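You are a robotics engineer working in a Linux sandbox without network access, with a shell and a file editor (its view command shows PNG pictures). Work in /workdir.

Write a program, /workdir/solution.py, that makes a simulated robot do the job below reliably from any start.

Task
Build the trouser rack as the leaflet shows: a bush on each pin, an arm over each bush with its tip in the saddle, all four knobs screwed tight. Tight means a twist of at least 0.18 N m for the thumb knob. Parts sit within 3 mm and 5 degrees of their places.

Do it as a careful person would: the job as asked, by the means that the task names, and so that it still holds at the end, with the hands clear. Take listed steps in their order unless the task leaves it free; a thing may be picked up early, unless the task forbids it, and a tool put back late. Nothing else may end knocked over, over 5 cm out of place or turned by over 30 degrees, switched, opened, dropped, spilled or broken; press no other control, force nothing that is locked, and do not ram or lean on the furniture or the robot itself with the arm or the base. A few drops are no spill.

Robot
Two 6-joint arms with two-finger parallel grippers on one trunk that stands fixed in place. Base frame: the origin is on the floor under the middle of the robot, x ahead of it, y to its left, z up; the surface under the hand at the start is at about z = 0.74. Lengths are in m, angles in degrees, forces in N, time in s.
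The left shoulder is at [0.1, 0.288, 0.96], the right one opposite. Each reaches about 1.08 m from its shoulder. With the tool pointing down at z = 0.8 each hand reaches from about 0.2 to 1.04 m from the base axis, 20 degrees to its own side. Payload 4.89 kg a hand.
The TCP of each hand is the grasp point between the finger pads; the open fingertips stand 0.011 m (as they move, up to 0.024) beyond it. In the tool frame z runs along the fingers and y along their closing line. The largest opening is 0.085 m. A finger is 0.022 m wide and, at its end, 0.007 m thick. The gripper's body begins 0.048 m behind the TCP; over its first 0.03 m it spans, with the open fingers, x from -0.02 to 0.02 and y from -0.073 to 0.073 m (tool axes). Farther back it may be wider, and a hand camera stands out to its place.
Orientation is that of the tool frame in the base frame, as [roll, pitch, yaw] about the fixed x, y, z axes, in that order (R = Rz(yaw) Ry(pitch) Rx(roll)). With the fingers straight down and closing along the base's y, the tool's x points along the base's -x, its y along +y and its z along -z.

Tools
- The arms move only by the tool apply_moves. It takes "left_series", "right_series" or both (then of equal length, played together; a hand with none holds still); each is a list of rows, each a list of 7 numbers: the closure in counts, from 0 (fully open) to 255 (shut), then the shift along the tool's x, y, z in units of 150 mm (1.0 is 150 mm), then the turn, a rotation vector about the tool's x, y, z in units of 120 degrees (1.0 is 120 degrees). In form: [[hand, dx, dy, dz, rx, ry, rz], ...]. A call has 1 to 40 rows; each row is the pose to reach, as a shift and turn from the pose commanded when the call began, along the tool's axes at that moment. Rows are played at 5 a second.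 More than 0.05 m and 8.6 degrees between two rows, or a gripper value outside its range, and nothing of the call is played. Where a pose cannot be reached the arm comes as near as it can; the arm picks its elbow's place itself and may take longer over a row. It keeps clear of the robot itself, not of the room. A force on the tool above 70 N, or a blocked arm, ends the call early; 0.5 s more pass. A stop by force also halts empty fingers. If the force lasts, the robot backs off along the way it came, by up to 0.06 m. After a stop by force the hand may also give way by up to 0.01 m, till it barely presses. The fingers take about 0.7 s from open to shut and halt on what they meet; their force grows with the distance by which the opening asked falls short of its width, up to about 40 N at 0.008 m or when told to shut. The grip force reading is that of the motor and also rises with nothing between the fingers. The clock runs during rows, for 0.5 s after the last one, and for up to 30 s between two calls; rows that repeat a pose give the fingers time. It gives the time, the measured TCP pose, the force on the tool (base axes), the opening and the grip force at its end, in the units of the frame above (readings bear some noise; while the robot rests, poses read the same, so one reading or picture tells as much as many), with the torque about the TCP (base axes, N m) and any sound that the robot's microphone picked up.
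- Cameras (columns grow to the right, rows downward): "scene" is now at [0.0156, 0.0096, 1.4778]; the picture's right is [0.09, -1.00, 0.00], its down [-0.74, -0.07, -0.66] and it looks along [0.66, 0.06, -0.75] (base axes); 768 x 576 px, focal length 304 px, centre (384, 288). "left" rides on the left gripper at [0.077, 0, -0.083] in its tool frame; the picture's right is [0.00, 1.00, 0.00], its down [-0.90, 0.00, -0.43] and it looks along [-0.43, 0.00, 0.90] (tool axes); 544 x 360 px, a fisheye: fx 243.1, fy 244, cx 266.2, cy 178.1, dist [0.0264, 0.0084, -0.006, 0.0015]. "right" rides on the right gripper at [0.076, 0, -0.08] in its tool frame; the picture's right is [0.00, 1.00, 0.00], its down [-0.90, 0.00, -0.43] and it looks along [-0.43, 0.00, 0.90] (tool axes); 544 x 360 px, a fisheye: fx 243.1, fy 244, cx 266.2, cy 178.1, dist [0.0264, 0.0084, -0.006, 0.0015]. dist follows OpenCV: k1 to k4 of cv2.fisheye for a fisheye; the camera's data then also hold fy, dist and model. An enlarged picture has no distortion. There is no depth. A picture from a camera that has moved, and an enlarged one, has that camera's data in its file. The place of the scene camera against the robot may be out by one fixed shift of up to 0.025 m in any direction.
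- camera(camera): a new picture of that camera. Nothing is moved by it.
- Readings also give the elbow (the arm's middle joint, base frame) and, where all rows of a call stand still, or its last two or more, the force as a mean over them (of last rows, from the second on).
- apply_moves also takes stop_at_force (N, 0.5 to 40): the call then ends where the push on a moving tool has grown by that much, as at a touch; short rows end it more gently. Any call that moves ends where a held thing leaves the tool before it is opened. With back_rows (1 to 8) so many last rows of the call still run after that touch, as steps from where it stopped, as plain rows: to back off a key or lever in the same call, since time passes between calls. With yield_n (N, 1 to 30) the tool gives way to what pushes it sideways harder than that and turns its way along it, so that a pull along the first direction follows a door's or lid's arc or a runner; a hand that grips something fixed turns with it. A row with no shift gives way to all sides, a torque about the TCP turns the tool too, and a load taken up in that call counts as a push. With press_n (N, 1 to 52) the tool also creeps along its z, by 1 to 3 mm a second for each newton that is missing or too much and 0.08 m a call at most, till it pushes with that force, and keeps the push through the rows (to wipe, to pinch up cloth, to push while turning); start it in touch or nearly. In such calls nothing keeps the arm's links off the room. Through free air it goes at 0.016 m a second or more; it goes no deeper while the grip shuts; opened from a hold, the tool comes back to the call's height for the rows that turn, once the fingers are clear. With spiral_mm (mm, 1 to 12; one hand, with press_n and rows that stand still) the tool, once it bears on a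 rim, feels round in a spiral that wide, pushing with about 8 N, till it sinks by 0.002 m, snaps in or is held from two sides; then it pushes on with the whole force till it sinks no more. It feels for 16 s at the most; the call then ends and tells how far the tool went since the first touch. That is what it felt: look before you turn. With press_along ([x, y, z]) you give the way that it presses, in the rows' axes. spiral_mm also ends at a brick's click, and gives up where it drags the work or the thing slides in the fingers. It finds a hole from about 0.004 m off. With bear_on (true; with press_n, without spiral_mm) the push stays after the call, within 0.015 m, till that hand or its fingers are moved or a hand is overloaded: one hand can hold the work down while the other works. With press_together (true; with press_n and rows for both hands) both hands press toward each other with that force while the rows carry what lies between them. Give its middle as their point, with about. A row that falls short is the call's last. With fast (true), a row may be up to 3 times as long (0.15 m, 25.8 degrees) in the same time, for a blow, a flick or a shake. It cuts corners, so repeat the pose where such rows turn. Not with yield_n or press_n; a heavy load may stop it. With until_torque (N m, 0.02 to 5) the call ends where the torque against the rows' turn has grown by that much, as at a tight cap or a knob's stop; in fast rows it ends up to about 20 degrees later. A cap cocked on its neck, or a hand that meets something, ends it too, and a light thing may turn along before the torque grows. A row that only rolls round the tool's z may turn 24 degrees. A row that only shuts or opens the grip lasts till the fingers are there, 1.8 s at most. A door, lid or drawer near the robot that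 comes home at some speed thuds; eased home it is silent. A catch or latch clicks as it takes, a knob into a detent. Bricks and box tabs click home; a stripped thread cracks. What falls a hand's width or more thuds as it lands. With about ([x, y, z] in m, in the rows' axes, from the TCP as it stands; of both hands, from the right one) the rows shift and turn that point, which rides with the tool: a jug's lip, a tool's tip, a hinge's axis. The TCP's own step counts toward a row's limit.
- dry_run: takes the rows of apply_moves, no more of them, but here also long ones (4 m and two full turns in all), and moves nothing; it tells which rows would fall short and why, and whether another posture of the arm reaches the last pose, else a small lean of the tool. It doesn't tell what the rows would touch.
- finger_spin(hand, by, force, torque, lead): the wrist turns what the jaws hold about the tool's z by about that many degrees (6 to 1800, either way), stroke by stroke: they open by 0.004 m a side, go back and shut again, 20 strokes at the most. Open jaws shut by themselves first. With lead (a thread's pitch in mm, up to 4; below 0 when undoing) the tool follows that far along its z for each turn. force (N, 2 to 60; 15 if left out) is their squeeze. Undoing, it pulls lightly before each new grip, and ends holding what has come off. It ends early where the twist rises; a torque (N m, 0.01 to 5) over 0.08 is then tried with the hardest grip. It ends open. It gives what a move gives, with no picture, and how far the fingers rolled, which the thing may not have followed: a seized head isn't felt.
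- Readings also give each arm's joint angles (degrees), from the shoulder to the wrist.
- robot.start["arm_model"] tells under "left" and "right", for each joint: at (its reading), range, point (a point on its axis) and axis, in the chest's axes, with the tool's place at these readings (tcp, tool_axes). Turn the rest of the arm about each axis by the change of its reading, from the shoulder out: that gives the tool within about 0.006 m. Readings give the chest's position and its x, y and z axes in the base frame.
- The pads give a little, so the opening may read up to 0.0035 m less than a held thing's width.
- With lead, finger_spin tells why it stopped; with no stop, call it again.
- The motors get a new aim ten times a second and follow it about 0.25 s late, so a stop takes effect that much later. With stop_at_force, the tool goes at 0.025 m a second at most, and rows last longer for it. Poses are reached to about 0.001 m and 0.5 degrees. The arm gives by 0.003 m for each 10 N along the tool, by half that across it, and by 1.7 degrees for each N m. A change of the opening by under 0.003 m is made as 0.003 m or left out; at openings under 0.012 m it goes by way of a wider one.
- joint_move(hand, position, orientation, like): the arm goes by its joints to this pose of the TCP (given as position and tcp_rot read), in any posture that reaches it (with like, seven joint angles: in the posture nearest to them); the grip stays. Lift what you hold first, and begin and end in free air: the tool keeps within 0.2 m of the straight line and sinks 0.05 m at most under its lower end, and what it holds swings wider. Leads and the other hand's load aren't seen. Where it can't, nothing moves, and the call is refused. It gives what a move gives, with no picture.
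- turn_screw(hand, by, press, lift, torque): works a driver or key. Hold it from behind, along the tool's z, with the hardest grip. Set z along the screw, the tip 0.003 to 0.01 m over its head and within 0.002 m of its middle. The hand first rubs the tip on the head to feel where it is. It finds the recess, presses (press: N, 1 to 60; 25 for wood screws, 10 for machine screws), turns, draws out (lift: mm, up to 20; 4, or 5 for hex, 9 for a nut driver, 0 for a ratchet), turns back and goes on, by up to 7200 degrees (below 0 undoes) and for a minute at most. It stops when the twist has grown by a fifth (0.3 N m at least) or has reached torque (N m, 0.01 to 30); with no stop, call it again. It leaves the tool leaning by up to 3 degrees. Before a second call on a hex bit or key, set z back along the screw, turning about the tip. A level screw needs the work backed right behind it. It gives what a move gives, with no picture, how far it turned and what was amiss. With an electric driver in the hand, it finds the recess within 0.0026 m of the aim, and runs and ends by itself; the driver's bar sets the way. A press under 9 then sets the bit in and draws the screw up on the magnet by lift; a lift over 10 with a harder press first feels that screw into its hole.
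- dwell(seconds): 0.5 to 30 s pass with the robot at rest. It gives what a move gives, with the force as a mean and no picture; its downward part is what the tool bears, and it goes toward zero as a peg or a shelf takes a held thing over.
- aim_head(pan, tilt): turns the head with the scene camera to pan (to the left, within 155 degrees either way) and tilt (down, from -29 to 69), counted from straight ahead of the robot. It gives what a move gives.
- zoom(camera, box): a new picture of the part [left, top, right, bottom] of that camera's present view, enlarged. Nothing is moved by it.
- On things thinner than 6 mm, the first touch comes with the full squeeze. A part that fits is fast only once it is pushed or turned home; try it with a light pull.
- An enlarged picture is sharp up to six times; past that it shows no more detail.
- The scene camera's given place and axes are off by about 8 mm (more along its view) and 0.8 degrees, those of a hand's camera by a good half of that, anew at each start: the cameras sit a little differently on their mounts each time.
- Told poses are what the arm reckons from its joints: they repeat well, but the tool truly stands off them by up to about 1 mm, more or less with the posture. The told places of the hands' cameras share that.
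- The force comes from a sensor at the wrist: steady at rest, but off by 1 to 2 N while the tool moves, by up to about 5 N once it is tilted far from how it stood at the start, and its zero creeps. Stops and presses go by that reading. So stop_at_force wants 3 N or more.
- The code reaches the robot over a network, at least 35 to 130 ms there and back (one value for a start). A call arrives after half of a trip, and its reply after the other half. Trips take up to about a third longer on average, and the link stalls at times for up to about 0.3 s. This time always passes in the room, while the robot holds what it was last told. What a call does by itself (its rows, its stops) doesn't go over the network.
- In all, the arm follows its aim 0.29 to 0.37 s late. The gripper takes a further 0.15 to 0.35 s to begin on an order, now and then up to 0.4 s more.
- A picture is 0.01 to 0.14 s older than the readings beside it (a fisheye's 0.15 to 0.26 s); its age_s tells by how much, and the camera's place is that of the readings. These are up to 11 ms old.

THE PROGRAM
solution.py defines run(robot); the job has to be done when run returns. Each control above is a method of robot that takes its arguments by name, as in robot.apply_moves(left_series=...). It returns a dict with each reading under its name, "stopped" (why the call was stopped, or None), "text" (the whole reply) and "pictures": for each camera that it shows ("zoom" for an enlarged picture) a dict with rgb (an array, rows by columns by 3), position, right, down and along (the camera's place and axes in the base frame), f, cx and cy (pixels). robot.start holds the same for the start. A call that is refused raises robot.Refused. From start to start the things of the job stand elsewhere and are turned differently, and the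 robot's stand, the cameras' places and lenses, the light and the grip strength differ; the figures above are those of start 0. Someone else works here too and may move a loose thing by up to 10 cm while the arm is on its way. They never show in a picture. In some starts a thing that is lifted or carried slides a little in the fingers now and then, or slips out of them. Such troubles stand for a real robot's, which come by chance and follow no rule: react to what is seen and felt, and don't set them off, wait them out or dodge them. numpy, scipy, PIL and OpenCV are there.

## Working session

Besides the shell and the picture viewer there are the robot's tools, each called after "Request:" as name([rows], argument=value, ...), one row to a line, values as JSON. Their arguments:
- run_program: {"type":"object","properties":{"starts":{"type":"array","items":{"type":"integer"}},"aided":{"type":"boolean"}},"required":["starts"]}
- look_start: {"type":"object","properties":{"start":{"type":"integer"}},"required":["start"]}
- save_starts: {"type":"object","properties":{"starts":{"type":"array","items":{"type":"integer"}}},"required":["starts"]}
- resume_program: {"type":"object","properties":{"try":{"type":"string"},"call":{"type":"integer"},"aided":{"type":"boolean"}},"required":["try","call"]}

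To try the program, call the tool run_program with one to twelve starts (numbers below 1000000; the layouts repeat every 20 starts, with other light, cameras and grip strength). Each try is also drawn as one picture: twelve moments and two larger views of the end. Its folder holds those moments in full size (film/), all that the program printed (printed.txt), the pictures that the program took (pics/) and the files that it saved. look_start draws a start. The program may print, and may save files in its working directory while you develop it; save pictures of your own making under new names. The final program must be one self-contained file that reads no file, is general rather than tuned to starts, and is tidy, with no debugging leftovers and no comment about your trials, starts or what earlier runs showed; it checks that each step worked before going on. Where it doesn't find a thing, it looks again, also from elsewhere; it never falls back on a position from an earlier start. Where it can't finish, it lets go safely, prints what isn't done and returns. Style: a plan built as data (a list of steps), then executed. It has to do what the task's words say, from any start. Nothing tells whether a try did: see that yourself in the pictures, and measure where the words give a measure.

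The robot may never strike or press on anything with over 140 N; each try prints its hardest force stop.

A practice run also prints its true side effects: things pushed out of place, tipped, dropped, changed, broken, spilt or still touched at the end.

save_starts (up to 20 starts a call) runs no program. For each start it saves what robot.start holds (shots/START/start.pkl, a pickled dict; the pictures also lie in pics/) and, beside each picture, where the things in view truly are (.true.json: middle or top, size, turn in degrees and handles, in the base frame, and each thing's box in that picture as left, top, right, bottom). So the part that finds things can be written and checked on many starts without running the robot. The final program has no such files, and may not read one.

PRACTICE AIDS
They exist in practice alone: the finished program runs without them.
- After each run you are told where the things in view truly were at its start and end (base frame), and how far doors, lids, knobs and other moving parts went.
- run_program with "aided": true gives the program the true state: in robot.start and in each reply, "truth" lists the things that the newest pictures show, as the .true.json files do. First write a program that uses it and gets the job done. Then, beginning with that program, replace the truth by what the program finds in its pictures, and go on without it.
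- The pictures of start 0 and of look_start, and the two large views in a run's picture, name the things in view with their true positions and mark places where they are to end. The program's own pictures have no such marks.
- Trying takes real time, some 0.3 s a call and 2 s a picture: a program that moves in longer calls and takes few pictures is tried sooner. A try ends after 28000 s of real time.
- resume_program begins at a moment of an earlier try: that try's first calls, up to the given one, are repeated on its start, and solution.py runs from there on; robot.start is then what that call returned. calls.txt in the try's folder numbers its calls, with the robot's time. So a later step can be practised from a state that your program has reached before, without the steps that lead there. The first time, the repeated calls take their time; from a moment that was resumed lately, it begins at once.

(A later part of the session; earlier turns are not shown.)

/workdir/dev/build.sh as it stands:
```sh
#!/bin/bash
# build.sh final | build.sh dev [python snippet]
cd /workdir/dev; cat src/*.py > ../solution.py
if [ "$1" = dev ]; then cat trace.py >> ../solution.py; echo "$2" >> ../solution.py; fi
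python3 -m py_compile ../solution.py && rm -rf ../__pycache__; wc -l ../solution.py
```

```bash
cd /workdir/dev; ./build.sh final; sed -n 1,480p ../solution.py
```

```text
1598 ../solution.py
"""Builds the trouser rack in the leaflet's order: four bushes, four arms, four knobs.

Every part is found by fitting a solid model of it to the edges in the hand cameras' pictures.
Lengths are in m, angles in degrees, poses are 4 x 4 matrices.
"""
import collections
import itertools

import cv2
import numpy as np
from scipy.ndimage import maximum_filter
from scipy.spatial.transform import Rotation

MM = 0.001
X, Y, Z = np.eye(3)


class Failed(Exception):
    """A step did not work out."""


class Cramped(Failed):
    """The hand has no room for what it is to do."""


class Moved(Failed):
    """The frame, or a part fitted to it, is not where it was."""


# ---------------------------------------------------------------------------------------- poses

def unit(v):
    return v / np.maximum(np.linalg.norm(v, axis=-1, keepdims=True), 1e-12)


def wrap(degrees):
    return (degrees + 180.0) % 360.0 - 180.0


def shift(*v):
    pose = np.eye(4)
    pose[:3, 3] = np.ravel(v)
    return pose


def raised(pose, mm):
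    return shift(mm * MM * Z) @ pose


def turn(axis, degrees=1.0):
    pose = np.eye(4)
    pose[:3, :3] = cv2.Rodrigues(np.radians(degrees) * np.asarray(axis, float))[0]
    return pose


def inverse(pose):
    return np.linalg.inv(pose)


def place(pose, points):
    return np.asarray(points, float) @ pose[:3, :3].T + pose[:3, 3]


def origin(pose):
    return pose[:3, 3].copy()


def rotation(pose):
    return Rotation.from_matrix(pose[:3, :3]).as_rotvec(degrees=True)


def turn_about(point, motion):
    return shift(point) @ motion @ shift(-np.asarray(point))


def angle_between(a, b):
    return np.degrees(np.arctan2(np.linalg.norm(np.cross(a, b)), np.dot(a, b)))


def swing(a, b):
    """The rotation vector of the shortest turn from direction a to direction b."""
    return unit(np.cross(a, b)) * angle_between(a, b)


def heading(v):
    return np.degrees(np.arctan2(v[1], v[0]))


def distance(a, b):
    return float(np.linalg.norm(np.subtract(a, b)))


def tool_pose(point, yaw=0.0, lean=(0.0, 0.0, 0.0)):
    """The tool pointing down, turned by yaw and then leant by a level rotation vector."""
    return shift(point) @ turn(lean) @ turn(Z, yaw) @ turn(Y, 180)


def yaw_and_lean(tool):
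    lean = swing(Z, -tool[:3, 2])
    return heading(-(turn(-lean) @ tool)[:3, 0]), lean


# --------------------------------------------------------------------------------------- solids

class Cylinder:
    """A cylinder between two points, given in mm. Only the named rims and sides show as edges."""

    def __init__(self, a, b, radius, rims=(0, 1), sides=True, solid=True, flutes=0):
        self.a, self.radius, self.solid = np.array(a) * MM, radius * MM, solid
        self.length, self.axis = distance(a, b) * MM, unit(np.subtract(b, a))
        self.crest = self.radius + (0.5 * MM if flutes else 0.0)
        u = unit(np.cross(Y, self.axis))
        v = np.cross(self.axis, u)

        def rim(t):
            r = self.radius + (self.crest - self.radius) * np.cos(flutes * t)
            return r * (np.cos(t) * u + np.sin(t) * v)

        t = np.linspace(0, 2 * np.pi, int(16 + 5 * radius), endpoint=False)[:, None]
        self.rims = [(self.a + k * self.length * self.axis + rim(t), unit(rim(t + 1e-3) - rim(t)))
                     for k in rims]
        n = int(min(self.length / MM, 8 + self.length / (3 * MM))) if sides else 0
        self.spine = self.a + (np.arange(n)[:, None] + 0.5) / max(n, 1) * self.length * self.axis

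    def edges(self, eye):
        out = eye - self.a - ((eye - self.a) @ self.axis) * self.axis
        c = min(self.radius / np.linalg.norm(out), 1.0)
        side = np.sqrt(1 - c * c) * np.cross(self.axis, unit(out))
        radius = (self.radius + 2 * self.crest) / 3
        along = np.tile(self.axis, (len(self.spine), 1))
        return self.rims + [(self.spine + radius * (c * unit(out) + s * side), along) for s in (-1, 1)]

    def blocks(self, eye, rays):
        skin = 0.1 * MM
        start, climb = (eye - self.a) @ self.axis, rays @ self.axis + 1e-12
        o, d = eye - self.a - start * self.axis, rays - climb[:, None] * self.axis
        a, b = (d * d).sum(1) + 1e-18, d @ o
        square = b * b - a * (o @ o - (2 * self.radius - self.crest - skin) ** 2)
        root = np.sqrt(np.maximum(square, 0))
        ends = (skin - start) / climb, (self.length - skin - start) / climb
        enter = np.maximum((-b - root) / a, np.minimum(*ends))
        leave = np.minimum((-b + root) / a, np.maximum(*ends))
        return (square > 0) & (enter < np.minimum(leave, 1)) & (leave > 0)

    def clearance(self, points):
        along = (points - self.a) @ self.axis
        out = np.linalg.norm(points - self.a - along[:, None] * self.axis, axis=1) - self.crest
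        return outside(np.c_[out, abs(along - self.length / 2) - self.length / 2])


class Line:
    """A straight edge between two points, given in mm."""

    solid = False

    def __init__(self, a, b, spacing):
        points = np.linspace(a, b, int(distance(a, b) / spacing) + 2)[1:-1] * MM
        self.line = points, np.tile(unit(np.subtract(b, a)), (len(points), 1))

    def edges(self, eye):
        return [self.line]


class Box:
    """A box between two corners, given in mm, that hides and blocks but shows no edges."""

    solid = True

    def __init__(self, a, b):
        self.low, self.high = np.minimum(a, b) * MM, np.maximum(a, b) * MM

    def edges(self, eye):
        return []

    def blocks(self, eye, rays):
        skin = 0.1 * MM
        a, b = (self.low + skin - eye) / (rays + 1e-12), (self.high - skin - eye) / (rays + 1e-12)
        enter, leave = np.minimum(a, b).max(1), np.maximum(a, b).min(1)
        return (enter < np.minimum(leave, 1)) & (leave > 0)

    def clearance(self, points):
        return outside(np.maximum(self.low - points, points - self.high))

    def lattice(self):
        return np.array(list(itertools.product(*np.linspace(self.low, self.high, 4).T)))


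def outside(excess):
    """Signed distance to a solid, from how far a point lies beyond each of its bounds."""
    return np.linalg.norm(np.maximum(excess, 0), axis=1) + np.minimum(excess.max(1), 0)


class Body:
    def __init__(self, name, middle, *solids):
        self.name, self.middle, self.solids = name, np.array(middle) * MM, solids


class Thing:
    """A body at a pose; match is the share of its edges that the pictures bear out."""

    def __init__(self, body, pose, match=0.0):
        self.body, self.pose, self.match = body, pose, match
        self.middle, self.axis = place(pose, body.middle), pose[:3, 2]

    def moved(self, motion):
        return Thing(self.body, motion @ self.pose, self.match)

    def edges(self, eye):
        eye = place(inverse(self.pose), eye)
        points, tangents = zip(*(line for solid in self.body.solids for line in solid.edges(eye)))
        return place(self.pose, np.vstack(points)), np.vstack(tangents) @ self.pose[:3, :3].T

    def hides(self, eye, points):
        back = inverse(self.pose)
        eye, rays = place(back, eye), (points - eye) @ back[:3, :3].T
        return np.any([solid.blocks(eye, rays) for solid in self.body.solids if solid.solid], axis=0)

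    def clearance(self, points):
        points = place(inverse(self.pose), np.atleast_2d(points))
        return np.min([solid.clearance(points) for solid in self.body.solids if solid.solid], axis=0)


BOARD_TOP = 0.748
# The frame's x runs from the saddles to the pins, and its origin lies on the work board.
PIN_X, PIN_YS = 132, (45, 135, -45, -135)
RAIL_TOP, ARM_AXIS, BUSH_TOP, PIN_TOP = 30, 40, 46.6, 54
BOTH = (-1, 1)
RAILS = Body("rails", (0, 0, RAIL_TOP),
             Box((114, -200, 0), (150, 200, 29.6)),
             Box((-130, -200, 0), (-150, 200, 29.6)),
             *(Box((-131, 180 * s, 0), (115, 200 * s, 29.6)) for s in BOTH),
             *(Box((-131, 199 * s, 4), (145, 206 * s, 24)) for s in BOTH))
FRAME = Body("frame", (0, 0, RAIL_TOP), *RAILS.solids,
             *(Box((-147, y + 9.6 * s, 30), (-133, y + 12 * s, 46.7)) for y in PIN_YS for s in BOTH),
             *(Cylinder((PIN_X, y, RAIL_TOP), (PIN_X, y, PIN_TOP - 1), 3, rims=(1,)) for y in PIN_YS),
             *(Line((x, -180, z), (x, 180, z), 6) for x in (-149.5, -130.5, 114.5, 149.5) for z in (0, 29.5)),
             *(Line((-130, y, z), (114, y, z), 6) for y in (-199.5, -180.5, 180.5, 199.5) for z in (0, 29.5)))
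# What the hands keep off besides: the arms' rests, and all that lies or stands behind the board.
SURROUNDINGS = Body("surroundings", (0, 0, 0),
                    *(Box((120 * r, 297 * s, 0), (140 * r, 398 * s, 8)) for r in BOTH for s in BOTH),
                    Box((205, -400, 20), (600, 400, 135)),
                    Box((245, -900, 0), (600, 900, 270)))
PIN_END = Body("pin", (0, 0, 48),
               Cylinder((0, 0, 48), (0, 0, PIN_TOP - 1), 3, rims=(1,)),
               Cylinder((0, 0, 50), (0, 0, PIN_TOP), 2, rims=(1,), sides=False))
BARE_PIN = Body("pin", (0, 0, 48), *PIN_END.solids, Cylinder((0, 0, 34), (0, 0, 47.25), 3, rims=(1,)))
PIN_WITH_ARM = Body("pin", (0, 0, 48), *PIN_END.solids,
                    Cylinder((0, 0, 40), (0, 0, BUSH_TOP), 7.1, rims=(1,), sides=False),
                    Cylinder((0, 0, 34), (0, 0, 46), 12.5, rims=(1,), sides=False))
BUSH = Body("bush", (0, 0, 7),
            Cylinder((0, 0, 0), (0, 0, 4), 11),
            Cylinder((0, 0, 3), (0, 0, 16.6), 7, rims=(1,)),
            Cylinder((0, 0, 0), (0, 0, 16.6), 3.35, sides=False, solid=False))
KNOB = Body("knob", (0, 0, 8.6), Cylinder((0, 0, 1), (0, 0, 16.2), 13.45, flutes=12))
# An arm's origin is the middle of its eye, its x runs from the tip to the eye, and its middle is its sleeve's.
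EYE = Body("eye", (0, 0, 0),
           Cylinder((0, 0, -6), (0, 0, 6), 12.5),
           Cylinder((0, 0, -6), (0, 0, 6), 7.4, sides=False, solid=False),
           Cylinder((-40, 0, 0), (-11, 0, 0), 6, rims=()))
ARM = Body("arm", (-141, 0, 0), *EYE.solids,
           Cylinder((-242, 0, 0), (-40.2, 0, 0), 6.75),
           Cylinder((-282, 0, 0), (-242, 0, 0), 6, rims=(0,)))
TIP = -0.272 * X        # where an arm lies in its saddle
ROD = Body("rod", (0, 0, 0), *ARM.solids[2:])     # the rest of an arm, which turns about the eye


def fingertip(gap):
    """How far the fingertips stand beyond the TCP at this opening."""
    return np.interp(gap, [0.0, 0.014, 0.028, 0.04, 0.052, 0.07, 0.085],
                     [23.6, 23.6, 23.0, 21.7, 19.8, 15.6, 10.4]) * MM


def gripper(gap):
    """The fingers, their links and the palm in the tool's frame; only the pads show as edges."""
    y, z = gap / 2 / MM, fingertip(gap) / MM
    solids = [Box((-38, -40, -150), (38, 40, -64))]
    for s in BOTH:
        face, back = y * s, (y + 6.6) * s
        solids += [Line((11, back, z - 37), (11, back, z - 4), 1),
                   Line((-11, face, z - 37), (-11, face, z - 4), 1),
                   Line((11, face, z - 37.5), (11, back, z - 37.5), 0.5),
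                   Line((8.8, face, z), (8.8, back, z), 0.4),
                   Box((-11, face, z - 37.5), (11, back, z - 3)),
                   Box((-8.8, face, z - 7), (8.8, back, z)),
                   Box((-7.5, (y + 4) * s, z - 40), (7.5, (y + 13.5) * s, z - 9)),
                   Box((-14, (y + 7) * s, z - 50), (14, (y + 15) * s, z - 38)),
                   Box((-14, (y + 10) * s, z - 62), (14, (y + 31) * s, z - 42)),
                   Box((-20, (y / 2 + 4.5) * s, -70), (20, (y + 14) * s, z - 50)),
                   Box((-14, 25 * s, -95), (14, (62 + y / 4) * s, z - 62))]
    return Body("gripper", (0, 0, z), *solids)


def hull(gap):
    """Points all through the gripper, its camera and the wrist, in the tool's frame."""
    boxes = [solid for solid in gripper(gap).solids if solid.solid]
    boxes += [Box((38, -22, -112), (100, 22, -68)), Box((-45, -45, -290), (45, 45, -150))]
    return np.vstack([box.lattice() for box in boxes])


# ------------------------------------------------------------------------- fitting to pictures

SHOT_SLACK = (0.15, 0.15, 0.6)      # mm that a shot may be out by, across and along the line of sight


def told_pose(picture):
    pose = shift(picture["position"])
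    axes = np.column_stack([picture[name] for name in ("right", "down", "along")])
    pose[:3, :3] = Rotation.from_matrix(axes).as_matrix()
    return pose


def sample(image, pixels):
    pixels = pixels.astype(np.float32)
    return cv2.remap(image, pixels[..., 0], pixels[..., 1], cv2.INTER_LINEAR)


class Shot:
    """A picture with its camera's pose and, for a hand camera, the tool's pose and opening."""

    def __init__(self, picture, camera, tool=None, gap=None):
        self.picture, self.camera, self.tool, self.gap = picture, camera, tool, gap
        self.rgb = np.asarray(picture["rgb"], np.float32)
        self.size = np.array(self.rgb.shape[1::-1])
        self.screens = [] if tool is None else [Thing(gripper(gap), tool)]
        self.fields = {}

    @property
    def eye(self):
        return origin(self.camera)

    def project(self, points):
        v, lens = (points - self.eye) @ self.camera[:3, :3], self.picture
        if "dist" in lens:
            out = np.hypot(v[..., 0], v[..., 1]) + 1e-9
            angle = np.arctan2(out, v[..., 2])
            scale = angle * np.polyval(np.r_[lens["dist"][::-1], 1], angle ** 2) / out
        else:
            scale = 1 / np.maximum(v[..., 2], 1e-4)
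        return v[..., :2] * (scale * lens["f"])[..., None] + [lens["cx"] - 0.5, lens["cy"] - 0.5]

    def tones(self, points):
        """The logarithms of the red, green and blue that show at a grid of points."""
        return np.moveaxis(np.log(sample(self.rgb, self.project(points)) + 15), -1, 0)

    def box_round(self, point, radius):
        half = min(self.picture["f"] * radius / distance(point, self.eye), self.size.min() / 2)
        middle = np.clip(self.project(np.array([point]))[0], half, self.size - half)
        return np.r_[middle - half, middle + half]

    def shows(self, points, screens=()):
        pixels = self.project(points)
        shown = ((pixels > 3) & (pixels < self.size - 4)).all(1)
        for thing in [*screens, *self.screens]:
            shown[shown] = ~thing.hides(self.eye, points[shown])
        return shown

    def field(self, point, grain):
        """The edges, as doubled-angle vectors, of the picture shrunk to this grain at the point."""
        own = max((point - self.eye) @ self.camera[:3, 2], 0.05) / self.picture["f"]
        level = max(0, round(2 * np.log2(grain / own)))
        if level not in self.fields:
            width = round(self.size[0] * 2 ** (-level / 2))
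            scale = width / self.size[0]
            rgb = cv2.resize(self.rgb, None, fx=scale, fy=scale, interpolation=cv2.INTER_AREA)
            light = cv2.GaussianBlur(rgb.mean(2), (0, 0), 4) + 10
            rgb = cv2.GaussianBlur(rgb, (0, 0), 0.7 if level else 0.9)
            gx, gy = cv2.Scharr(rgb, -1, 1, 0) / 32, cv2.Scharr(rgb, -1, 0, 1) / 32
            doubled = np.dstack([(gx * gx - gy * gy).sum(2), 2 * (gx * gy).sum(2)])
            self.fields[level] = doubled * (2.5 / light[..., None]), scale
        return self.fields[level]


class Outline:
    """The edges of a thing that one shot should show."""

    def __init__(self, thing, shot, grain, screens):
        points, tangents = thing.edges(shot.eye)
        shown = shot.shows(points, [thing, *screens])
        self.thing, self.shot, self.points = thing, shot, points[shown]
        self.field, self.scale = shot.field(self.points.mean(0) if shown.any() else thing.middle, grain)
        along = unit(self.pixels(self.points + 1e-4 * tangents[shown]) - self.pixels(self.points))
        self.normals = along[:, ::-1] * [-1, 1]
        nx, ny = self.normals.T
        self.doubled = np.c_[nx * nx - ny * ny, 2 * nx * ny].astype(np.float32)

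    def thin_out(self):
        """Keeps about one point for every two pixels of edge."""
        keep = np.unique((self.pixels(self.points) / 2.5).round(), axis=0, return_index=True)[1]
        self.points, self.normals, self.doubled = self.points[keep], self.normals[keep], self.doubled[keep]

    def pixels(self, points):
        return (self.shot.project(points) + 0.5) * self.scale - 0.5

    def strength(self, pixels):
        """How strong an edge of each point's direction is at these pixels; 1 is a faint one."""
        a, b = np.moveaxis(sample(self.field, pixels), -1, 0)
        aligned = a * self.doubled[:, :1] + b * self.doubled[:, 1:]
        return np.sqrt(np.maximum(2 * aligned - np.hypot(a, b), 0))

    def nearest_edges(self):
        """The way along each normal to the likeliest edge, in pixels, and how sure that edge is."""
        steps = np.arange(-5.0, 5.1, 0.5)
        profile = self.strength(self.pixels(self.points)[:, None] + steps[:, None] * self.normals[:, None])
        before, here, after = profile[:, :-4], profile[:, 2:-2], profile[:, 4:]
        peaks = (here >= profile[:, 1:-3]) & (here >= profile[:, 3:-1])
        best = np.argmax(peaks * here / (here + 3) * np.exp(-steps[2:-2] ** 2 / 18), axis=1)
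        a, b, c, peak = (v[np.arange(len(best)), best] for v in (before, here, after, peaks))
        way = steps[2:-2][best] + np.clip((c - a) / np.maximum(2 * (2 * b - a - c), 1e-6), -0.6, 0.6)
        return way, peak * b * b / (b * b + 1)

    def slopes(self):
        """Pixels along each normal per mm and per degree that the thing moves in its own axes."""
        here, axes = self.pixels(self.points), self.thing.pose[:3, :3]
        per_mm = np.column_stack([((self.pixels(self.points + 0.1 * MM * axis) - here) * self.normals).sum(1)
                                  for axis in axes.T]) * 10
        return np.c_[per_mm, np.radians(np.cross((self.points - self.thing.middle) @ axes / MM, per_mm))]


def outlines(thing, shots, grain, screens):
    found = (Outline(thing, shot, grain * MM, screens) for shot in shots)
    return [outline for outline in found if len(outline.points) > 5]


def nudged(thing, step):
    """The thing moved in its own axes by (x, y, z in mm, then a rotation vector in degrees)."""
    motion = shift(step[:3] * MM) @ turn_about(thing.body.middle, turn(step[3:]))
    return Thing(thing.body, thing.pose @ motion, thing.match)


def fit(thing, shots, slack, grains, screens=(), rounds=3):
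    """Draws a thing onto the edges in the shots, at ever finer grain (mm a pixel).

    The slack tells how far it is likely to be off, in the form that nudged takes. As no shot's pose
    is exact, each of them may show the thing shifted a little further.
    """
    mixes = np.zeros((len(shots), 6, 6 + 3 * len(shots)))
    for k, shot in enumerate(shots):
        sightline = (thing.middle - shot.eye) @ thing.pose[:3, :3]
        mixes[k, :, :6], mixes[k, :3, 6 + 3 * k:9 + 3 * k] = np.eye(6), turn(swing(Z, sightline))[:3, :3]
    stiffness = np.diag(1 / np.maximum(np.r_[slack, SHOT_SLACK * len(shots)], 1e-4) ** 2)
    step, match = np.zeros(len(stiffness)), 0.0
    for grain in np.repeat(grains, rounds):
        seen = [(*outline.nearest_edges(), outline.slopes() @ mix) for shot, mix in zip(shots, mixes)
                for outline in outlines(nudged(thing, mix @ step), [shot], grain, screens)]
        if not seen:
            return Thing(thing.body, thing.pose)
        way, sure, slopes = (np.concatenate(v) for v in zip(*seen))
        change = np.zeros_like(step)
        for spread in (3.0, 2.0, 1.4, 1.0, 0.8):
            weighted = slopes.T * (sure / (1 + ((way - slopes @ change) / spread) ** 2) ** 2)
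            change = np.linalg.solve(weighted @ slopes + stiffness, weighted @ way - stiffness @ step)
        match = float(np.mean(sure * np.exp(-(way - slopes @ change) ** 2 / 1.5)))
        step += change
    return Thing(thing.body, nudged(thing, step[:6]).pose, match)


def lattice(reach, step):
    """Offsets within this reach (x, y, z in mm), a step apart."""
    lines = [np.arange(-int(r / step), int(r / step) + 1) * step * MM for r in reach]
    return np.stack(np.meshgrid(*lines), -1).reshape(-1, 3)


def scan(thing, shots, offsets, grain, screens=()):
    """The thing shifted by that one of the offsets at which its edges are borne out best."""
    scores, count = np.zeros(len(offsets)), 1
    for outline in outlines(thing, shots, grain, screens):
        outline.thin_out()
        strength = outline.strength(outline.pixels(outline.points[:, None] + offsets))
        scores, count = scores + (strength / (strength + 2)).sum(0), count + len(strength)
    return Thing(thing.body, shift(offsets[scores.argmax()]) @ thing.pose, scores.max() / count)


def ranked(things):
    return sorted(things, key=lambda thing: -thing.match)


# ------------------------------------------------------------------------------- spotting parts

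class TopView:
    """A shot redrawn as seen from straight above, on the level of a point and all round it."""
```

```bash
cd /workdir/dev; cat src/40* src/45* src/50*
```

```text
# ------------------------------------------------------------------------------- spotting parts

class TopView:
    """A shot redrawn as seen from straight above, on the level of a point and all round it."""

    CELL, HALF = 1.5 * MM, 180

    def __init__(self, shot, centre):
        steps = np.arange(-self.HALF, self.HALF + 1) * self.CELL
        self.points = centre + np.stack(np.meshgrid(steps, steps, [0.0]), -1)[:, :, 0]
        coarse = self.points[::4, ::4]
        shown = shot.shows(coarse.reshape(-1, 3)).reshape(coarse.shape[:2])
        self.shown = cv2.resize(shown.astype(np.float32), self.points.shape[:2]) > 0.99
        red, _, blue = shot.tones(self.points)
        self.blue, self.dark = blue - red, -np.maximum(red, blue)

    def beside(self, image, reach, degrees):
        """What the image holds this many mm away from each cell, in the given direction."""
        way = turn(Z, degrees)[:2, 0] * reach * MM / self.CELL
        return cv2.warpAffine(image, np.c_[np.eye(2), -way], image.shape, borderMode=cv2.BORDER_REPLICATE)

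    def blobs(self, image):
        """By how much a spot of a small part's size stands out from most of its surroundings."""
        smooth = cv2.GaussianBlur(image, (0, 0), 1.5)
        ring = np.sort([self.beside(smooth, 23, a) for a in range(0, 360, 30)], axis=0)
        return cv2.GaussianBlur(image, (0, 0), 4) - ring[6:11].mean(0)

    def bars(self):
        """How far a grey bar of an arm's size stands out from both of its sides, and its heading."""
        image, headings, scores = cv2.GaussianBlur(self.blue, (0, 0), 1.5), np.arange(0, 180, 4), []
        for a in headings:
            sides = np.maximum(self.beside(image, 13, a + 90), self.beside(image, 13, a - 90))
            end = np.round(turn(Z, a)[:2, 0] * 80).astype(int)
            line = cv2.line(np.zeros((161, 161), np.float32), (80 - end).tolist(), (80 + end).tolist(), 1)
            ridge = np.tanh((image - sides) / 0.08) * self.shown
            scores.append(cv2.filter2D(ridge, -1, line / line.sum(), borderType=cv2.BORDER_CONSTANT))
        return np.max(scores, axis=0), headings[np.argmax(scores, axis=0)]

    def spot(self, body, least):
        """Rough guesses at the things of this body that the view shows with at least this score."""
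        headings = np.zeros(self.shown.shape)
        if body is ARM:
            score, headings = self.bars()
        else:
            score = self.blobs(self.blue if body is BUSH else self.dark - np.maximum(2 * self.blue - 0.5, 0))
        score, found = score * self.shown, []
        while score.max() > least and len(found) < 16:
            cell = np.unravel_index(np.argmax(score), score.shape)
            pose = shift(self.points[cell]) @ turn(Z, headings[cell])
            found.append(Thing(body, pose @ shift(-body.middle), float(score[cell])))
            along, across, _ = np.moveaxis(abs(place(inverse(pose), self.points)), -1, 0)
            score[(along < (0.22 if body is ARM else 0.02)) & (across < 0.02)] = 0
        return found


# ---------------------------------------------------------------------------- recognising parts

def best(things):
    return ranked(things)[0]


def spun(thing, spin):
    return nudged(thing, np.r_[0, 0, 0, spin])


def sharpen(thing, shots, slack, screens=()):
    """The last, fine fit of a thing that is already within a millimetre or so."""
    if thing.body is KNOB:
        slack = (*slack[:5], 8)
        thing = best(fit(spun(thing, flute * Z), shots, slack, (0.3,), screens)
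                     for flute in (-10, 0, 10))
    return fit(thing, shots, slack, (0.3, 0.15), screens)


def discounted(thing, shots, screens):
    """The thing with its match marked down if most of it would be hidden."""
    shown = np.mean([shot.shows(thing.edges(shot.eye)[0], screens).mean() for shot in shots])
    return Thing(thing.body, thing.pose, thing.match * min(1.0, shown / 0.6))


def right_way_up(knob, guess, shots, screens):
    """A knob's outline is the same either way up, but its foot shows a black hole."""
    ways = sorted((knob, spun(knob, 180 * X)), key=lambda way: -way.axis @ guess.axis)
    ring = np.array([turn(Z, a)[:3, 0] for a in range(0, 360, 30)]) * MM

    def facing(view):
        way, shot = view
        return unit(way.middle - shot.eye) @ way.axis * shot.shows(place(way.pose, ring), screens).all()

    way, shot = max(itertools.product(ways, shots), key=facing)
    if facing((way, shot)) < 0.35:
        return ways[0]
    middle, around = (np.median(sample(shot.rgb, shot.project(place(way.pose, [r * ring])))) for r in (1, 7))
    return way if middle < 0.7 * around else spun(way, 180 * X)


def recognise_round(guess, shots, screens):
    """The pose of a bush or knob near the guess, whether it stands, leans, lies or is upside down."""
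    body = guess.body
    tilts = [(0, 0)] + [(28, a) for a in range(0, 360, 45)]
    if body is BUSH:
        tilts += [(107, a) for a in range(0, 360, 20)] + [(180, 0)]
    else:
        tilts += [(90, a) for a in range(0, 180, 20)]
    poses = (shift(guess.middle) @ turn(Z, a) @ turn(Y, tilt) @ turn(Z, flute) @ shift(-body.middle)
             for tilt, a in tilts for flute in ((0, 15) if body is KNOB else (0,)))
    rough = ranked(scan(Thing(body, pose), shots, lattice((10, 10, 10), 2), 1.0, screens) for pose in poses)
    close = (fit(thing, shots, (4, 4, 4, 20, 20, 8 * (body is KNOB)), (1.0, 0.5), screens) for thing in rough[:6])
    sharp = []
    for thing in ranked(discounted(thing, shots, screens) for thing in close):
        sharp.append(discounted(sharpen(thing, shots, (1, 1, 1, 5, 5, 0), screens), shots, screens))
        if len(sharp) > 1 and best(sharp).match > 0.45:
            break
    return right_way_up(best(sharp), guess, shots, screens) if body is KNOB else best(sharp)


def grey_bars(level, shot):
    """Yields the score and the normal of the plane of sight for light grey bars that run roughly along level's x."""
    along, across = np.linspace(-0.1, 0.1, 41), np.arange(-75, 76) * MM
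    points = place(level, np.stack(np.meshgrid(along, across, [0.0], indexing="ij"), -1)[:, :, 0])
    red, green, blue = shot.tones(points)
    inside, beside = (cv2.blur(blue - red + green / 4, (width, 1)) for width in (11, 3))
    ridge = np.mean([np.tanh((inside - np.roll(beside, 9 * s, 1)) / 0.15) for s in BOTH], axis=0)
    ends = np.meshgrid(*[np.arange(10, len(across) - 10)] * 2)
    lines = np.linspace(*ends, len(along), axis=-1).round().astype(int)
    scores = ridge[np.arange(len(along)), lines].mean(-1)
    peaks = (scores == maximum_filter(scores, 15)) & (scores > 0.15)
    for score, line in zip(scores[peaks], lines[peaks]):
        yield score, np.cross(points[0, line[0]] - shot.eye, points[-1, line[-1]] - shot.eye)


def sleeve_along(line, shots):
    """The arm whose sleeve is that stretch of the line's x which is most even and ends most sharply."""
    steps, scores = np.arange(-110, 111) * 2 * MM, 1.0
    for shot in shots:
        across = np.outer(np.linspace(-5, 5, 10) * MM, unit(np.cross(line[:3, 0], origin(line) - shot.eye)))
        strip = cv2.blur(np.hstack(shot.tones(place(line, np.outer(steps, X))[:, None] + across)), (1, 5))
        changes = np.lib.stride_tricks.sliding_window_view(abs(strip[6:] - strip[:-6]).mean(1), 102)
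        ends, unevenness = changes[:, [0, -1]], 2 * changes[:, 6:-6].mean(1, keepdims=True) + 0.05
        scores = scores * np.sqrt(np.prod(ends / (ends + unevenness), axis=1))
    middle = (steps[scores.argmax() + 3] + 0.101) * X
    return Thing(ARM, line @ shift(middle - ARM.middle), scores.max())


def sleeve_near(guess, shots):
    """The arm whose sleeve two wide views show near the guess, regardless of its roll and of which end is which."""
    level = shift(*guess.middle[:2], BOARD_TOP + 0.02) @ turn(Z, heading(guess.pose[:3, 0]))
    found = [Thing(ARM, guess.pose)]
    for (first, a), (second, b) in itertools.product(*(grey_bars(level, shot) for shot in shots)):
        along = unit(np.cross(a, b) * (np.cross(a, b) @ level[:3, 0]))
        ridge = np.linalg.pinv([a, b, along]) @ [a @ shots[0].eye, b @ shots[1].eye, along @ origin(level)]
        if 0 < ridge[2] - BOARD_TOP < 0.07 and abs(along[2]) < 0.25:
            line = shift(ridge - origin(level)) @ turn_about(origin(level), turn(swing(level[:3, 0], along))) @ level
            arm = sleeve_along(line, shots)
            nearness = 1 / (1 + (distance(ridge[:2], guess.middle[:2]) / 0.07) ** 2)
            found.append(Thing(ARM, raised(arm.pose, -4), arm.match * np.sqrt(first * second) * nearness))
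    return best(found)


def weakest(thing, shots, grain, screens):
    """The thing with the match of the shot that bears it out least."""
    return Thing(thing.body, thing.pose,
                 min(fit(thing, [shot], np.zeros(6), (grain,), screens, rounds=1).match for shot in shots))


def recognise_eye(arm, shots, grains, screens):
    """The eye at the end of a roughly known arm, however it is rolled."""
    eyes = (Thing(EYE, arm.pose @ turn(X, roll)) for roll in range(-80, 91, 20))
    rough = ranked(scan(eye, shots, lattice((6, 6, 8), 2) @ arm.pose[:3, :3].T, 1.0) for eye in eyes)
    close = (fit(eye, shots, (1.5, 3, 3, 15, 3, 2), grains, screens) for eye in rough[:4])
    return best(discounted(weakest(eye, shots, grains[-1], screens), shots, screens) for eye in close)


def recognise_arm(arm, wide, close, screens):
    """The pose of a roughly known arm: its eye from the close shots, and the way that it runs from all."""
    close = [shot for shot in close if shot.shows(place(arm.pose, np.zeros((1, 3))))[0]]
    eye = recognise_eye(arm, close if len(close) > 1 else wide, (1.0, 0.5, 0.25), screens)
    pivot = turn_about(eye.middle, turn(swing(eye.pose[:3, 0], eye.middle - place(arm.pose, TIP))))
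    rod = fit(Thing(ROD, pivot @ eye.pose), wide + close, (0, 0, 0, 0, 1, 1), (1.0, 0.5), screens)
    return Thing(ARM, rod.pose @ turn(X, 180 * (rod.axis[2] < 0)), eye.match)


def recognise_frame(guess, shots, reach, grain, yaws=(0,), screens=()):
    """The frame, lying level at the guess's height and within this reach of it (mm)."""
    offsets = lattice((reach, reach, 0), 1.5 * grain)
    frame = best(scan(spun(guess, yaw * Z), shots, offsets, grain, screens) for yaw in yaws)
    return fit(frame, shots, (2 * grain, 2 * grain, 0, 0, 0, 2), (grain, grain / 2), screens)


# ---------------------------------------------------------------------------------------- hands

SHOULDER = np.array([0.06, 0.42, 0.96])     # where the left arm's first two axes cross
ARM_SPAN, ARM_FOLDED = 0.812, 0.19          # from there to the wrist, at the most and at the least
ARM_OFFSET, WRIST_LINK, WRIST_TO_TCP = 0.133, 0.1, 0.242
TWIST_LIMIT = 172.0
SHUT = 255
SIDEWAYS_GIVE, LENGTHWAYS_GIVE = 0.15 * MM, 0.3 * MM       # for each newton on the tool


def counts(gap):
    return float(np.interp(gap, [0.0, 0.0133, 0.0285, 0.0525, 0.085], [SHUT, 215, 170, 100, 0]))


class Hand:
    """One arm with its gripper and camera."""

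    def __init__(self, robot, side):
        self.robot, self.side = robot, side
        self.sign = 1 if side == "left" else -1
        self.reply = robot.start
        self.lens = robot.start["pictures"][side]
        self.mount = inverse(self.pose) @ told_pose(self.lens)
        self.aim, self.samples = self.pose, 1
        self.grip = 0
        self.held = None        # the part between the fingers, in the tool's frame

    def reading(self, name):
        return np.array(self.reply[f"{self.side}_{name}"], float)

    @property
    def pose(self):
        pose = shift(self.reading("position"))
        pose[:3, :3] = Rotation.from_euler("xyz", self.reading("tcp_rot"), degrees=True).as_matrix()
        return pose

    @property
    def gap(self):
        return float(self.reading("finger_gap"))

    @property
    def force(self):
        return self.reading("contact_force")

    @property
    def torque(self):
        return self.reading("ft_torque")[2]

    @property
    def twist(self):
        return self.posture(self.aim)[1]

    def posture(self, tool):
        """The reach left to spare and the last joint's twist with the tool at this pose."""
        wrist = place(tool, -WRIST_TO_TCP * Z) - SHOULDER * [1, self.sign, 1]
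        aside = np.degrees(np.arcsin(min(1.0, ARM_OFFSET / np.hypot(*wrist[:2]))))
        across = turn(Z, heading(wrist) + self.sign * aside)[:3, 1]
        link = unit(np.cross(tool[:3, 2], across))
        spare = ARM_SPAN - np.linalg.norm(wrist - (wrist @ across) * across - WRIST_LINK * link)
        return spare, heading(-link @ tool[:3, :2])

    def reaches(self, tool):
        spare, twist = self.posture(tool)
        return 0 < spare < ARM_SPAN - ARM_FOLDED and abs(twist) <= TWIST_LIMIT

    def path(self, start, goal, step):
        """Poses from start to goal, with the wrist turning the way that its range allows."""
        (yaw, lean), (end_yaw, end_lean) = yaw_and_lean(start), yaw_and_lean(goal)
        twist = self.posture(goal)[1] - self.posture(start)[1]
        sweep = twist + wrap(end_yaw - yaw - twist)
        way = origin(goal) - origin(start)
        n = int(max(np.linalg.norm(way) / step, (abs(sweep) + distance(lean, end_lean)) / 8)) + 1
        return [tool_pose(origin(start) + k * way, yaw + k * sweep, lean + k * (end_lean - lean))
                for k in np.arange(1, n + 1) / n]

    def series(self, rows):
        """(closure, pose) rows in the form that the robot takes."""
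        steps = [(grip, inverse(self.aim) @ goal) for grip, goal in rows]
        return {f"{self.side}_series": [np.r_[grip, origin(step) / 0.15, rotation(step) / 120].round(6).tolist()
                                        for grip, step in steps]}

    def play(self, rows, **options):
        """Plays (closure, pose) rows and tells why they were stopped, if they were."""
        for first in range(0, len(rows), 40):
            batch = rows[first:first + 40]
            self.reply = self.robot.apply_moves(**self.series(batch), **options)
            self.grip, goal = batch[-1]
            self.track(goal)
            if self.reply["stopped"]:
                return self.reply["stopped"]
        return None

    def track(self, goal):
        """Keeps the commanded pose, from which rows count, in step with the noisy readings."""
        error = inverse(goal) @ self.pose
        astray = np.linalg.norm(origin(error)) > 3 * MM or np.linalg.norm(rotation(error)) > 2
        self.samples = 1 if astray or self.reply["stopped"] else min(self.samples + 1, 5)
        self.aim = goal @ shift(origin(error) / self.samples) @ turn(rotation(error) / self.samples)

    def move(self, *goals, step=0.04, rest=0, gap=None):
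        """Goes through free air by way of these poses."""
        grip = self.grip if gap is None else counts(gap)
        poses = [pose for a, b in zip((self.aim,) + goals, goals) for pose in self.path(a, b, step)]
        stopped = self.play([(grip, pose) for pose in poses + poses[-1:] * rest])
        if stopped or distance(origin(self.pose), origin(goals[-1])) > 8 * MM:
            raise Failed(f"the {self.side} hand did not get to its place ({stopped or 'it fell short'})")

    def feel(self, goal, force, step=4 * MM):
        """Goes slowly toward the goal and tells whether it met something on the way."""
        poses = self.path(self.aim, goal, step)
        return bool(self.play([(self.grip, pose) for pose in poses], stop_at_force=force))

    def press(self, goal):
        """Goes a short way to a goal that may lie just inside something, and gives the force at rest there."""
        poses = self.path(self.aim, goal, 2 * MM)
        if not self.play([(self.grip, pose) for pose in poses + poses[-1:] * 3]):
            self.aim = goal
        return self.force

    def roll(self, rows, **options):
        """Plays (closure, degrees about the tool's z, way along it) rows and tells whether they were stopped."""
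        series = [[float(grip), 0.0, 0.0, float(way / 0.15), 0.0, 0.0, float(degrees / 120)]
                  for grip, degrees, way in rows]
        self.reply = self.robot.apply_moves(**{f"{self.side}_series": series}, **options)
        self.grip, degrees, way = rows[-1]
        self.track(self.aim @ shift(way * Z) @ turn(Z, degrees))
        return bool(self.reply["stopped"])

    def steady_torque(self):
        """The mean of a few readings of the torque about the vertical."""
        readings = [self.torque]
        for _ in range(3):
            self.reply = self.robot.dwell(seconds=0.5)
            readings.append(self.torque)
        return float(np.mean(readings))

    def set_gap(self, gap):
        self.play([(counts(gap), self.aim)])

    def zoom(self, box):
        picture = self.robot.zoom(camera=self.side, box=[int(v) for v in box])["pictures"]["zoom"]
        return Shot(picture, self.pose @ self.mount, self.pose, self.gap)

    def look(self, point, radius):
        """An enlarged picture of what lies within this radius of the point."""
        return self.zoom(Shot(self.lens, self.pose @ self.mount).box_round(point, radius))
```

```bash
cd /workdir/dev; cat src/55* src/60*
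```

```text
# ---------------------------------------------------------------------------------- the bench

CARRY = 110         # mm over the board at which the TCP crosses the work
MAX_LEAN = 36

# Of each sort of part: the opening that it is approached with (mm), the least scores for spotting
# and for recognising it, and its height (mm) as it meets what it goes on and once it is seated.
Sort = collections.namedtuple("Sort", "opening spotted recognised meets seat")
SORTS = {BUSH: Sort(30, 0.38, 0.42, PIN_TOP, RAIL_TOP),
         ARM: Sort(26, 0.70, 0.38, BUSH_TOP + 6, ARM_AXIS),
         KNOB: Sort(40, 0.62, 0.28, PIN_TOP - 0.8, BUSH_TOP)}

# Places on the table to look for parts at, in mm from the frame's middle and toward the hand's side.
LOOKOUTS = ((0, 330), (0, 90), (-110, 200), (110, 250), (0, 520), (110, 0), (-110, -100), (0, -250))


def lengthways(arm):
    """The smaller of the two yaws at which the tool lies along the arm."""
    return (heading(arm.pose[:3, 0]) + 90) % 180 - 90


class Bench:
    """The robot's hands and what is known of the work on the table."""

    def __init__(self, robot):
        self.robot = robot
        self.hands = {side: Hand(robot, side) for side in ("left", "right")}
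        self.frame = Thing(FRAME, shift(0.58, 0, BOARD_TOP))
        self.squared = False    # whether a seated arm has given the frame's exact heading
        self.in_doubt = False   # whether a pin has not looked as it should
        self.fitted = []        # (body, pin) of the parts on the frame
        self.loose = []         # parts spotted on the table
        self.lately = None      # where the part being dealt with was let go
        self.spoilt = []        # grips on that part that did not work

    def at(self, x, y, z):
        return self.frame.pose @ shift(x * MM, y * MM, z * MM)

    def local(self, point):
        return place(inverse(self.frame.pose), point) / MM

    def seat(self, body, pin):
        return Thing(body, self.at(PIN_X, pin, SORTS[body].seat))

    def rack(self, but=None):
        return [self.frame] + [self.seat(*part) for part in self.fitted if part != but]

    def room(self, points):
        """How far these points keep off the rack and the loose parts."""
        return min(thing.clearance(points).min() for thing in self.rack() + self.loose)

    def leeway(self, points):
        """How far these points keep off the surroundings."""
        return Thing(SURROUNDINGS, self.frame.pose).clearance(points).min()

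    def note_fitted(self, part, pin):
        """Adds a seated part to the rack; an arm also shows how the frame lies after the pressing."""
        self.fitted.append((part.body, pin))
        self.lately = None
        if part.body is ARM:
            pose = shift(*origin(part.pose)[:2], self.frame.pose[2, 3]) @ turn(Z, heading(part.pose[:3, 0]))
            self.frame, self.squared = Thing(FRAME, pose @ shift(-PIN_X * MM, -pin * MM, 0)), True

    def forget(self, part):
        """Takes a part that the hand is about to fetch off the list of loose ones."""
        self.loose = [thing for thing in self.loose
                      if part.clearance(thing.middle)[0] > (7 if thing.body is part.body else 0) * MM]

    def travel(self, hand, goal, gap=None):
        """Takes the hand to the goal over the top of the work, turning far only where there is room."""
        way = [raised(pose, max(0, CARRY - self.local(origin(pose))[2])) for pose in (hand.aim, goal)]
        if abs(hand.posture(goal)[1] - hand.twist) > 100:
            clearing = origin(self.at(-40, 150 * hand.sign, CARRY + 20))
            way[1:1] = [shift(clearing - origin(pose)) @ pose for pose in way]
        elif distance(origin(hand.aim)[:2], origin(goal)[:2]) < 6 * MM:
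            way = []
        hand.move(*way, goal, step=0.025 if hand.held else 0.04, rest=2, gap=gap)

    def stand(self, hand, tool, gap=None):
        """Takes the hand to a viewpoint, or as near to it as its reach and the surroundings allow."""
        points = hull(gap or hand.gap)
        home = unit((SHOULDER * [1, hand.sign, 1] - origin(tool)) * [1, 1, 0])
        for _ in range(80):
            if hand.posture(tool)[0] > 2 * MM and self.leeway(place(tool, points)) > 0:
                break
            tool = shift(4 * MM * home) @ tool
        self.travel(hand, tool, gap)

    def choose(self, hand, options, gap, floor):
        """The cheapest of the (cost, tool pose) options, once the want of room at each is counted in."""
        points = np.vstack([hull(gap) - back * Z for back in (0, 0.03)])
        choice, least = None, np.inf
        options = [(cost + abs(hand.posture(tool)[1]) / 15, tool) for cost, tool in options
                   if hand.reaches(tool) and hand.reaches(tool @ shift(-0.045 * Z))]
        for cost, tool in sorted(options, key=lambda option: option[0]):
            if cost >= least:
                break
            there = place(tool, points)
            room = min(there[:, 2].min() - floor + 5 * MM, self.room(there))
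            cost += max(0, 6 - min(room, self.leeway(there)) / MM) ** 3
            if cost < least and room > 0:
                choice, least = tool, cost
        if choice is None:
            raise Cramped(f"the {hand.side} hand has no room or reach there")
        return choice

    def survey(self, hand, x, y):
        """Notes the loose parts that a look from high above this place shows; gives what may lie on the rack."""
        self.stand(hand, tool_pose(origin(self.at(x - 70, y, 240))), gap=0.085)
        shot = hand.zoom((100, 0, 432, 240))
        view, self.loose, doubtful = TopView(shot, origin(self.at(x, y, 8))), [], []
        for thing in (thing for body, sort in SORTS.items() for thing in view.spot(body, sort.spotted)):
            spots = place(thing.pose, thing.body.middle + np.outer((0, -0.08, 0.08), X) * (thing.body is ARM))
            sightlines = spots[:, None] + np.linspace(0.07, 0, 15)[:, None] * unit(shot.eye - spots)[:, None]
            gaps = np.min([[fixed.clearance(line) for line in sightlines] for fixed in self.rack()], axis=0)
            if gaps.min(1).max() > 3 * MM:
                pose = thing.pose if thing.body is ARM else scan(thing, [shot], lattice((10, 10, 0), 1), 0.8).pose
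                self.loose.append(Thing(thing.body, pose, thing.match))
            else:
                doubtful.append(thing.moved(shift(sightlines[0, np.argmax(gaps[0] < 4 * MM)] - thing.middle)))
        return doubtful

    def looks(self, hand, spot, radius, yaw, views, gap):
        """Enlarged pictures of a spot from (mm aside, degrees of turn) viewpoints close over it."""
        over, shots = np.r_[spot[:2], max(BOARD_TOP + CARRY * MM, spot[2] + 0.08)], []
        for aside, degrees in views:
            self.stand(hand, tool_pose(over, yaw + degrees) @ shift(aside * MM * Y), gap)
            shots.append(hand.look(spot, radius))
        return shots

    def examine(self, hand, guess, screens):
        """The pose of the part near the guess, from close looks at it."""
        if guess.body is ARM:
            return self.examine_arm(hand, guess, screens)
        views, gap = [(45, 0), (-45, 0), (0, 60 * hand.sign)], SORTS[guess.body].opening * MM
        shots = self.looks(hand, guess.middle, 0.035, heading(self.frame.pose[:3, 0]), views, gap)
        return recognise_round(guess, shots, screens)

    def examine_arm(self, hand, guess, screens):
        """An arm is first seen as a whole, and then from close by at the end that seems to be its eye."""
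        over, wide = tool_pose(np.r_[guess.middle[:2], BOARD_TOP + 0.22], lengthways(guess)), []
        for aside in (0.055, -0.055):
            self.stand(hand, over @ shift(-0.015, aside, 0), gap=0.085)
            wide.append(hand.zoom((115, 0, 417, 302)))
        sleeve, found = sleeve_near(guess, wide), [Thing(ARM, guess.pose)]
        ways = [spun(sleeve, way * Z) for way in (0, 180) if sleeve.match > 0.17]
        for arm in sorted(ways, key=lambda arm: -recognise_eye(arm, wide, (1.0, 0.5), screens).match):
            close = self.looks(hand, origin(arm.pose), 0.05, lengthways(arm), [(-50, 0), (50, 0)], 0.026)
            found.append(recognise_arm(arm, wide, close, screens))
            if found[-1].match > 0.45 and found[-1].axis[2] > 0.7:      # on edge, an eye is much like a tip
                break
        return Thing(ARM, best(found).pose, best(found).match + sleeve.match / 2)

    def is_fitted(self, part):
        """Whether this is one of the parts that are on the frame already."""
        return any(distance(part.middle[:2], it.middle[:2]) < 12 * MM for it in self.rack() if it.body is part.body)

    def candidates(self, hand, body, lookout, choosy):
        """What a survey shows of such parts, the likeliest first; if choosy, only the plain or near ones."""
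        doubtful, near, found = self.survey(hand, *lookout), (self.lately or self.frame).middle, []
        for thing in self.loose + doubtful:
            (x, y, _), away = self.local(thing.middle), distance(thing.middle, near)
            likely = (thing in self.loose and y * hand.sign > 0 and x < 215) or (self.lately and away < 0.1)
            in_reach = abs(x) < 300 and hand.posture(tool_pose(thing.middle))[0] > 0
            if thing.body is body and in_reach and (likely or not choosy) and not self.is_fitted(thing):
                found.append(Thing(body, thing.pose, thing.match - away / 0.15 - 0.5 * (thing in doubtful)))
        return ranked(found)

    def guesses(self, hand, body):
        """Yields likely poses of a loose part: where it lately was, then on ever more of the table."""
        lookouts = [(x, y * hand.sign) for x, y in LOOKOUTS]
        if self.lately:
            yield self.lately
            lookouts.insert(0, self.local(self.lately.middle)[:2])
        for choosy in (True, False):
            tried = []
            for lookout in lookouts:
                for _ in range(4):
                    fresh = [guess for guess in self.candidates(hand, body, lookout, choosy)
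                             if all(distance(guess.middle, spot) > 12 * MM for spot in tried)]
                    if not fresh:
                        break
                    tried.append(fresh[0].middle)
                    yield fresh[0]

    def find(self, hand, body):
        """The pose of a part of this body that is not fitted yet."""
        for guess in self.guesses(hand, body):
            part = self.examine(hand, guess, self.rack())
            apart = Thing(RAILS, self.frame.pose).clearance(part.middle)[0] > 3 * MM
            if part.match > SORTS[body].recognised and apart and not self.is_fitted(part):
                return part
        raise Failed(f"no loose {body.name} is to be seen within the {hand.side} hand's reach")


# ------------------------------------------------------------------ the frame and the cameras

def park(bench):
    """Takes both hands clear of the work and out of the head camera's sight."""
    for hand in sorted(bench.hands.values(), key=lambda hand: hand.aim[2, 3]):
        rest = tool_pose((0.45, 0.52 * hand.sign, 1.06))
        if not np.allclose(hand.aim, rest, atol=0.01):
            bench.travel(hand, rest)


def take_turn(bench, side):
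    """The hand of this side, once the other one is out of its way."""
    hand = bench.hands[side]
    if any(other.aim[2, 3] < 1.05 for other in bench.hands.values() if other is not hand):
        park(bench)
    return hand


def spot_frame(bench):
    """Finds the frame to within a few centimetres with the head camera."""
    park(bench)
    for pan, tilt in ((0, 52), (0, 40), (20, 52), (-20, 52)):
        bench.robot.aim_head(pan=pan, tilt=tilt)
        picture = bench.robot.camera(camera="scene")["pictures"]["scene"]
        guess = Thing(FRAME, turn(Z, pan) @ shift(0.74 / np.tan(np.radians(tilt)), 0, BOARD_TOP))
        shots = [Shot(picture, raised(told_pose(picture), out)) for out in (-20, 0, 20)]
        frame = best(recognise_frame(guess, [shot], 250, 5, range(-30, 31, 3)) for shot in shots)
        if frame.match > 0.35:
            bench.frame, bench.squared = frame, False
            return
    raise Failed("the head camera does not show the frame")


def find_frame(bench, side):
    """Finds the frame to within a few millimetres with a hand camera."""
    hand, shots = take_turn(bench, side), []
    for yaw in (0, 60 * hand.sign):
        bench.stand(hand, tool_pose(origin(bench.at(-20, 20 * hand.sign, 190)), yaw), None if hand.held else 0.085)
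        shots.append(hand.zoom((110, 0, 422, 290)))
    frame = recognise_frame(bench.frame, shots, 90, 2, range(-3, 4))
    if frame.match < 0.25:
        raise Failed(f"the {side} camera does not show the frame")
    bench.frame = frame


def find_fingers(bench, side):
    """Corrects the place of a hand's camera by where it sees the finger pads."""
    hand = take_turn(bench, side)
    for x, y, gap in ((-60, 0, 0.0285), (-90, 60, 0.024), (-30, 100, 0.032)):
        bench.stand(hand, tool_pose(origin(bench.at(x, y * hand.sign, CARRY))), gap)
        shot = hand.look(place(hand.pose, 0.01 * Z), 0.035)
        pads = scan(shot.screens.pop(), [shot], lattice((15, 15, 18), 1.5), 1.0)
        pads = fit(pads, [shot], (5, 5, 5, 0, 0, 0), (1, 0.5, 0.25, 0.12))
        if pads.match > 0.45:
            hand.mount = inverse(pads.pose) @ shot.camera
            return
    raise Failed(f"the {side} camera does not show its fingers")


def true_up_camera(bench, side, pin):
    """Corrects the pose of a hand's camera so that a seated bush is in one place from every viewpoint."""
    hand, bush, shots = take_turn(bench, side), bench.seat(BUSH, pin), []
    for aside, height, yaw in ((0, 0, 80), (50, 0, 0), (0, 80, 0), (-50, 0, 0), (0, 0, -80)):
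        bench.stand(hand, tool_pose(origin(bench.at(PIN_X, pin + aside, CARRY + height)), yaw), 0.04)
        shots.append(hand.look(bush.middle, 0.03))
    bush = recognise_round(bush, shots, [bench.frame])
    # The unknowns: the camera's shift (mm) and turn about the fingertips (degrees), and the bush's shift (mm).
    tips = 0.02 * Z
    ray = unit(tips - origin(hand.mount))
    rows = [np.c_[0.4 * np.eye(3) - 0.33 * np.outer(ray, ray), np.zeros((3, 6))], 0.15 * np.eye(3, 9, 3)]
    misses = [np.zeros(6)]
    for shot in shots:
        seen = sharpen(bush, [shot], (1, 1, 1, 0.5, 0.5, 0), [bench.frame])
        if seen.match < SORTS[BUSH].recognised:
            raise Failed(f"the {side} camera does not show the bush from all sides")
        point = place(inverse(shot.tool), seen.middle)
        ray = unit(point - origin(hand.mount))
        weight = np.eye(3) - 0.8 * np.outer(ray, ray)
        lever = np.radians(np.cross(np.eye(3), (point - tips) / MM)).T
        rows.append(weight @ np.c_[np.eye(3), lever, -shot.tool[:3, :3].T])
        misses.append(weight @ (place(inverse(shot.tool), bush.middle) - point) / MM)
    change = np.linalg.lstsq(np.vstack(rows), np.concatenate(misses), rcond=None)[0]
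    hand.mount = shift(change[:3] * MM) @ turn_about(tips, turn(change[3:6])) @ hand.mount


def sight(bench, hand, pin, tool):
    """The uppermost thing on a pin, seen from both sides of this tool pose; the frame is set by the pin."""
    body, height = BARE_PIN, 0
    if (ARM, pin) in bench.fitted:
        body = PIN_WITH_ARM
    elif (BUSH, pin) in bench.fitted:
        body, height = BUSH, RAIL_TOP
    foot = bench.at(PIN_X, pin, (BOARD_TOP - bench.frame.pose[2, 3]) / MM)
    top, shots = Thing(body, raised(foot, height)), []
    for aside in (0.06, -0.06):
        view = tool @ shift(0, aside, -0.045)
        bench.stand(hand, raised(view, CARRY - bench.local(origin(view))[2]))
        shots.append(hand.look(top.middle, 0.028))
    top = scan(top, shots, lattice((9, 9, 1), 0.75), 0.5)
    top = fit(top, shots, (1, 1, 0.7, 0, 0, 0), (0.5, 0.3, 0.15))
    if top.match < (0.4 if body is BUSH else 0.25):
        raise Moved("the pin is not where the frame was last seen")
    end = fit(Thing(PIN_END, raised(top.pose, -height)), shots, (0.2, 0.2, 0, 0, 0, 0), (0.2, 0.15))
    bench.frame = bench.frame.moved(shift(origin(end.pose) - origin(bench.at(PIN_X, pin, 0))))
    return top


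def sight_both(bench, hand, pin, tool):
    """Like sight, and the frame's heading is set by the line to the next pin."""
    other = next(y for y in PIN_YS if y * pin > 0 and y != pin)
    across = bench.frame.pose[:3, 1] * (other - pin) * MM
    sight(bench, hand, other, shift(across) @ tool)
    there = origin(bench.at(PIN_X, other, 0))
    top = sight(bench, hand, pin, tool)
    here = origin(bench.at(PIN_X, pin, 0))
    if abs(distance(here, there) - np.linalg.norm(across)) > 1.2 * MM:
        raise Moved("the pins do not seem to stand as far apart as they should")
    bench.frame = bench.frame.moved(turn_about(here, turn(Z, heading(there - here) - heading(across))))
    return top
```

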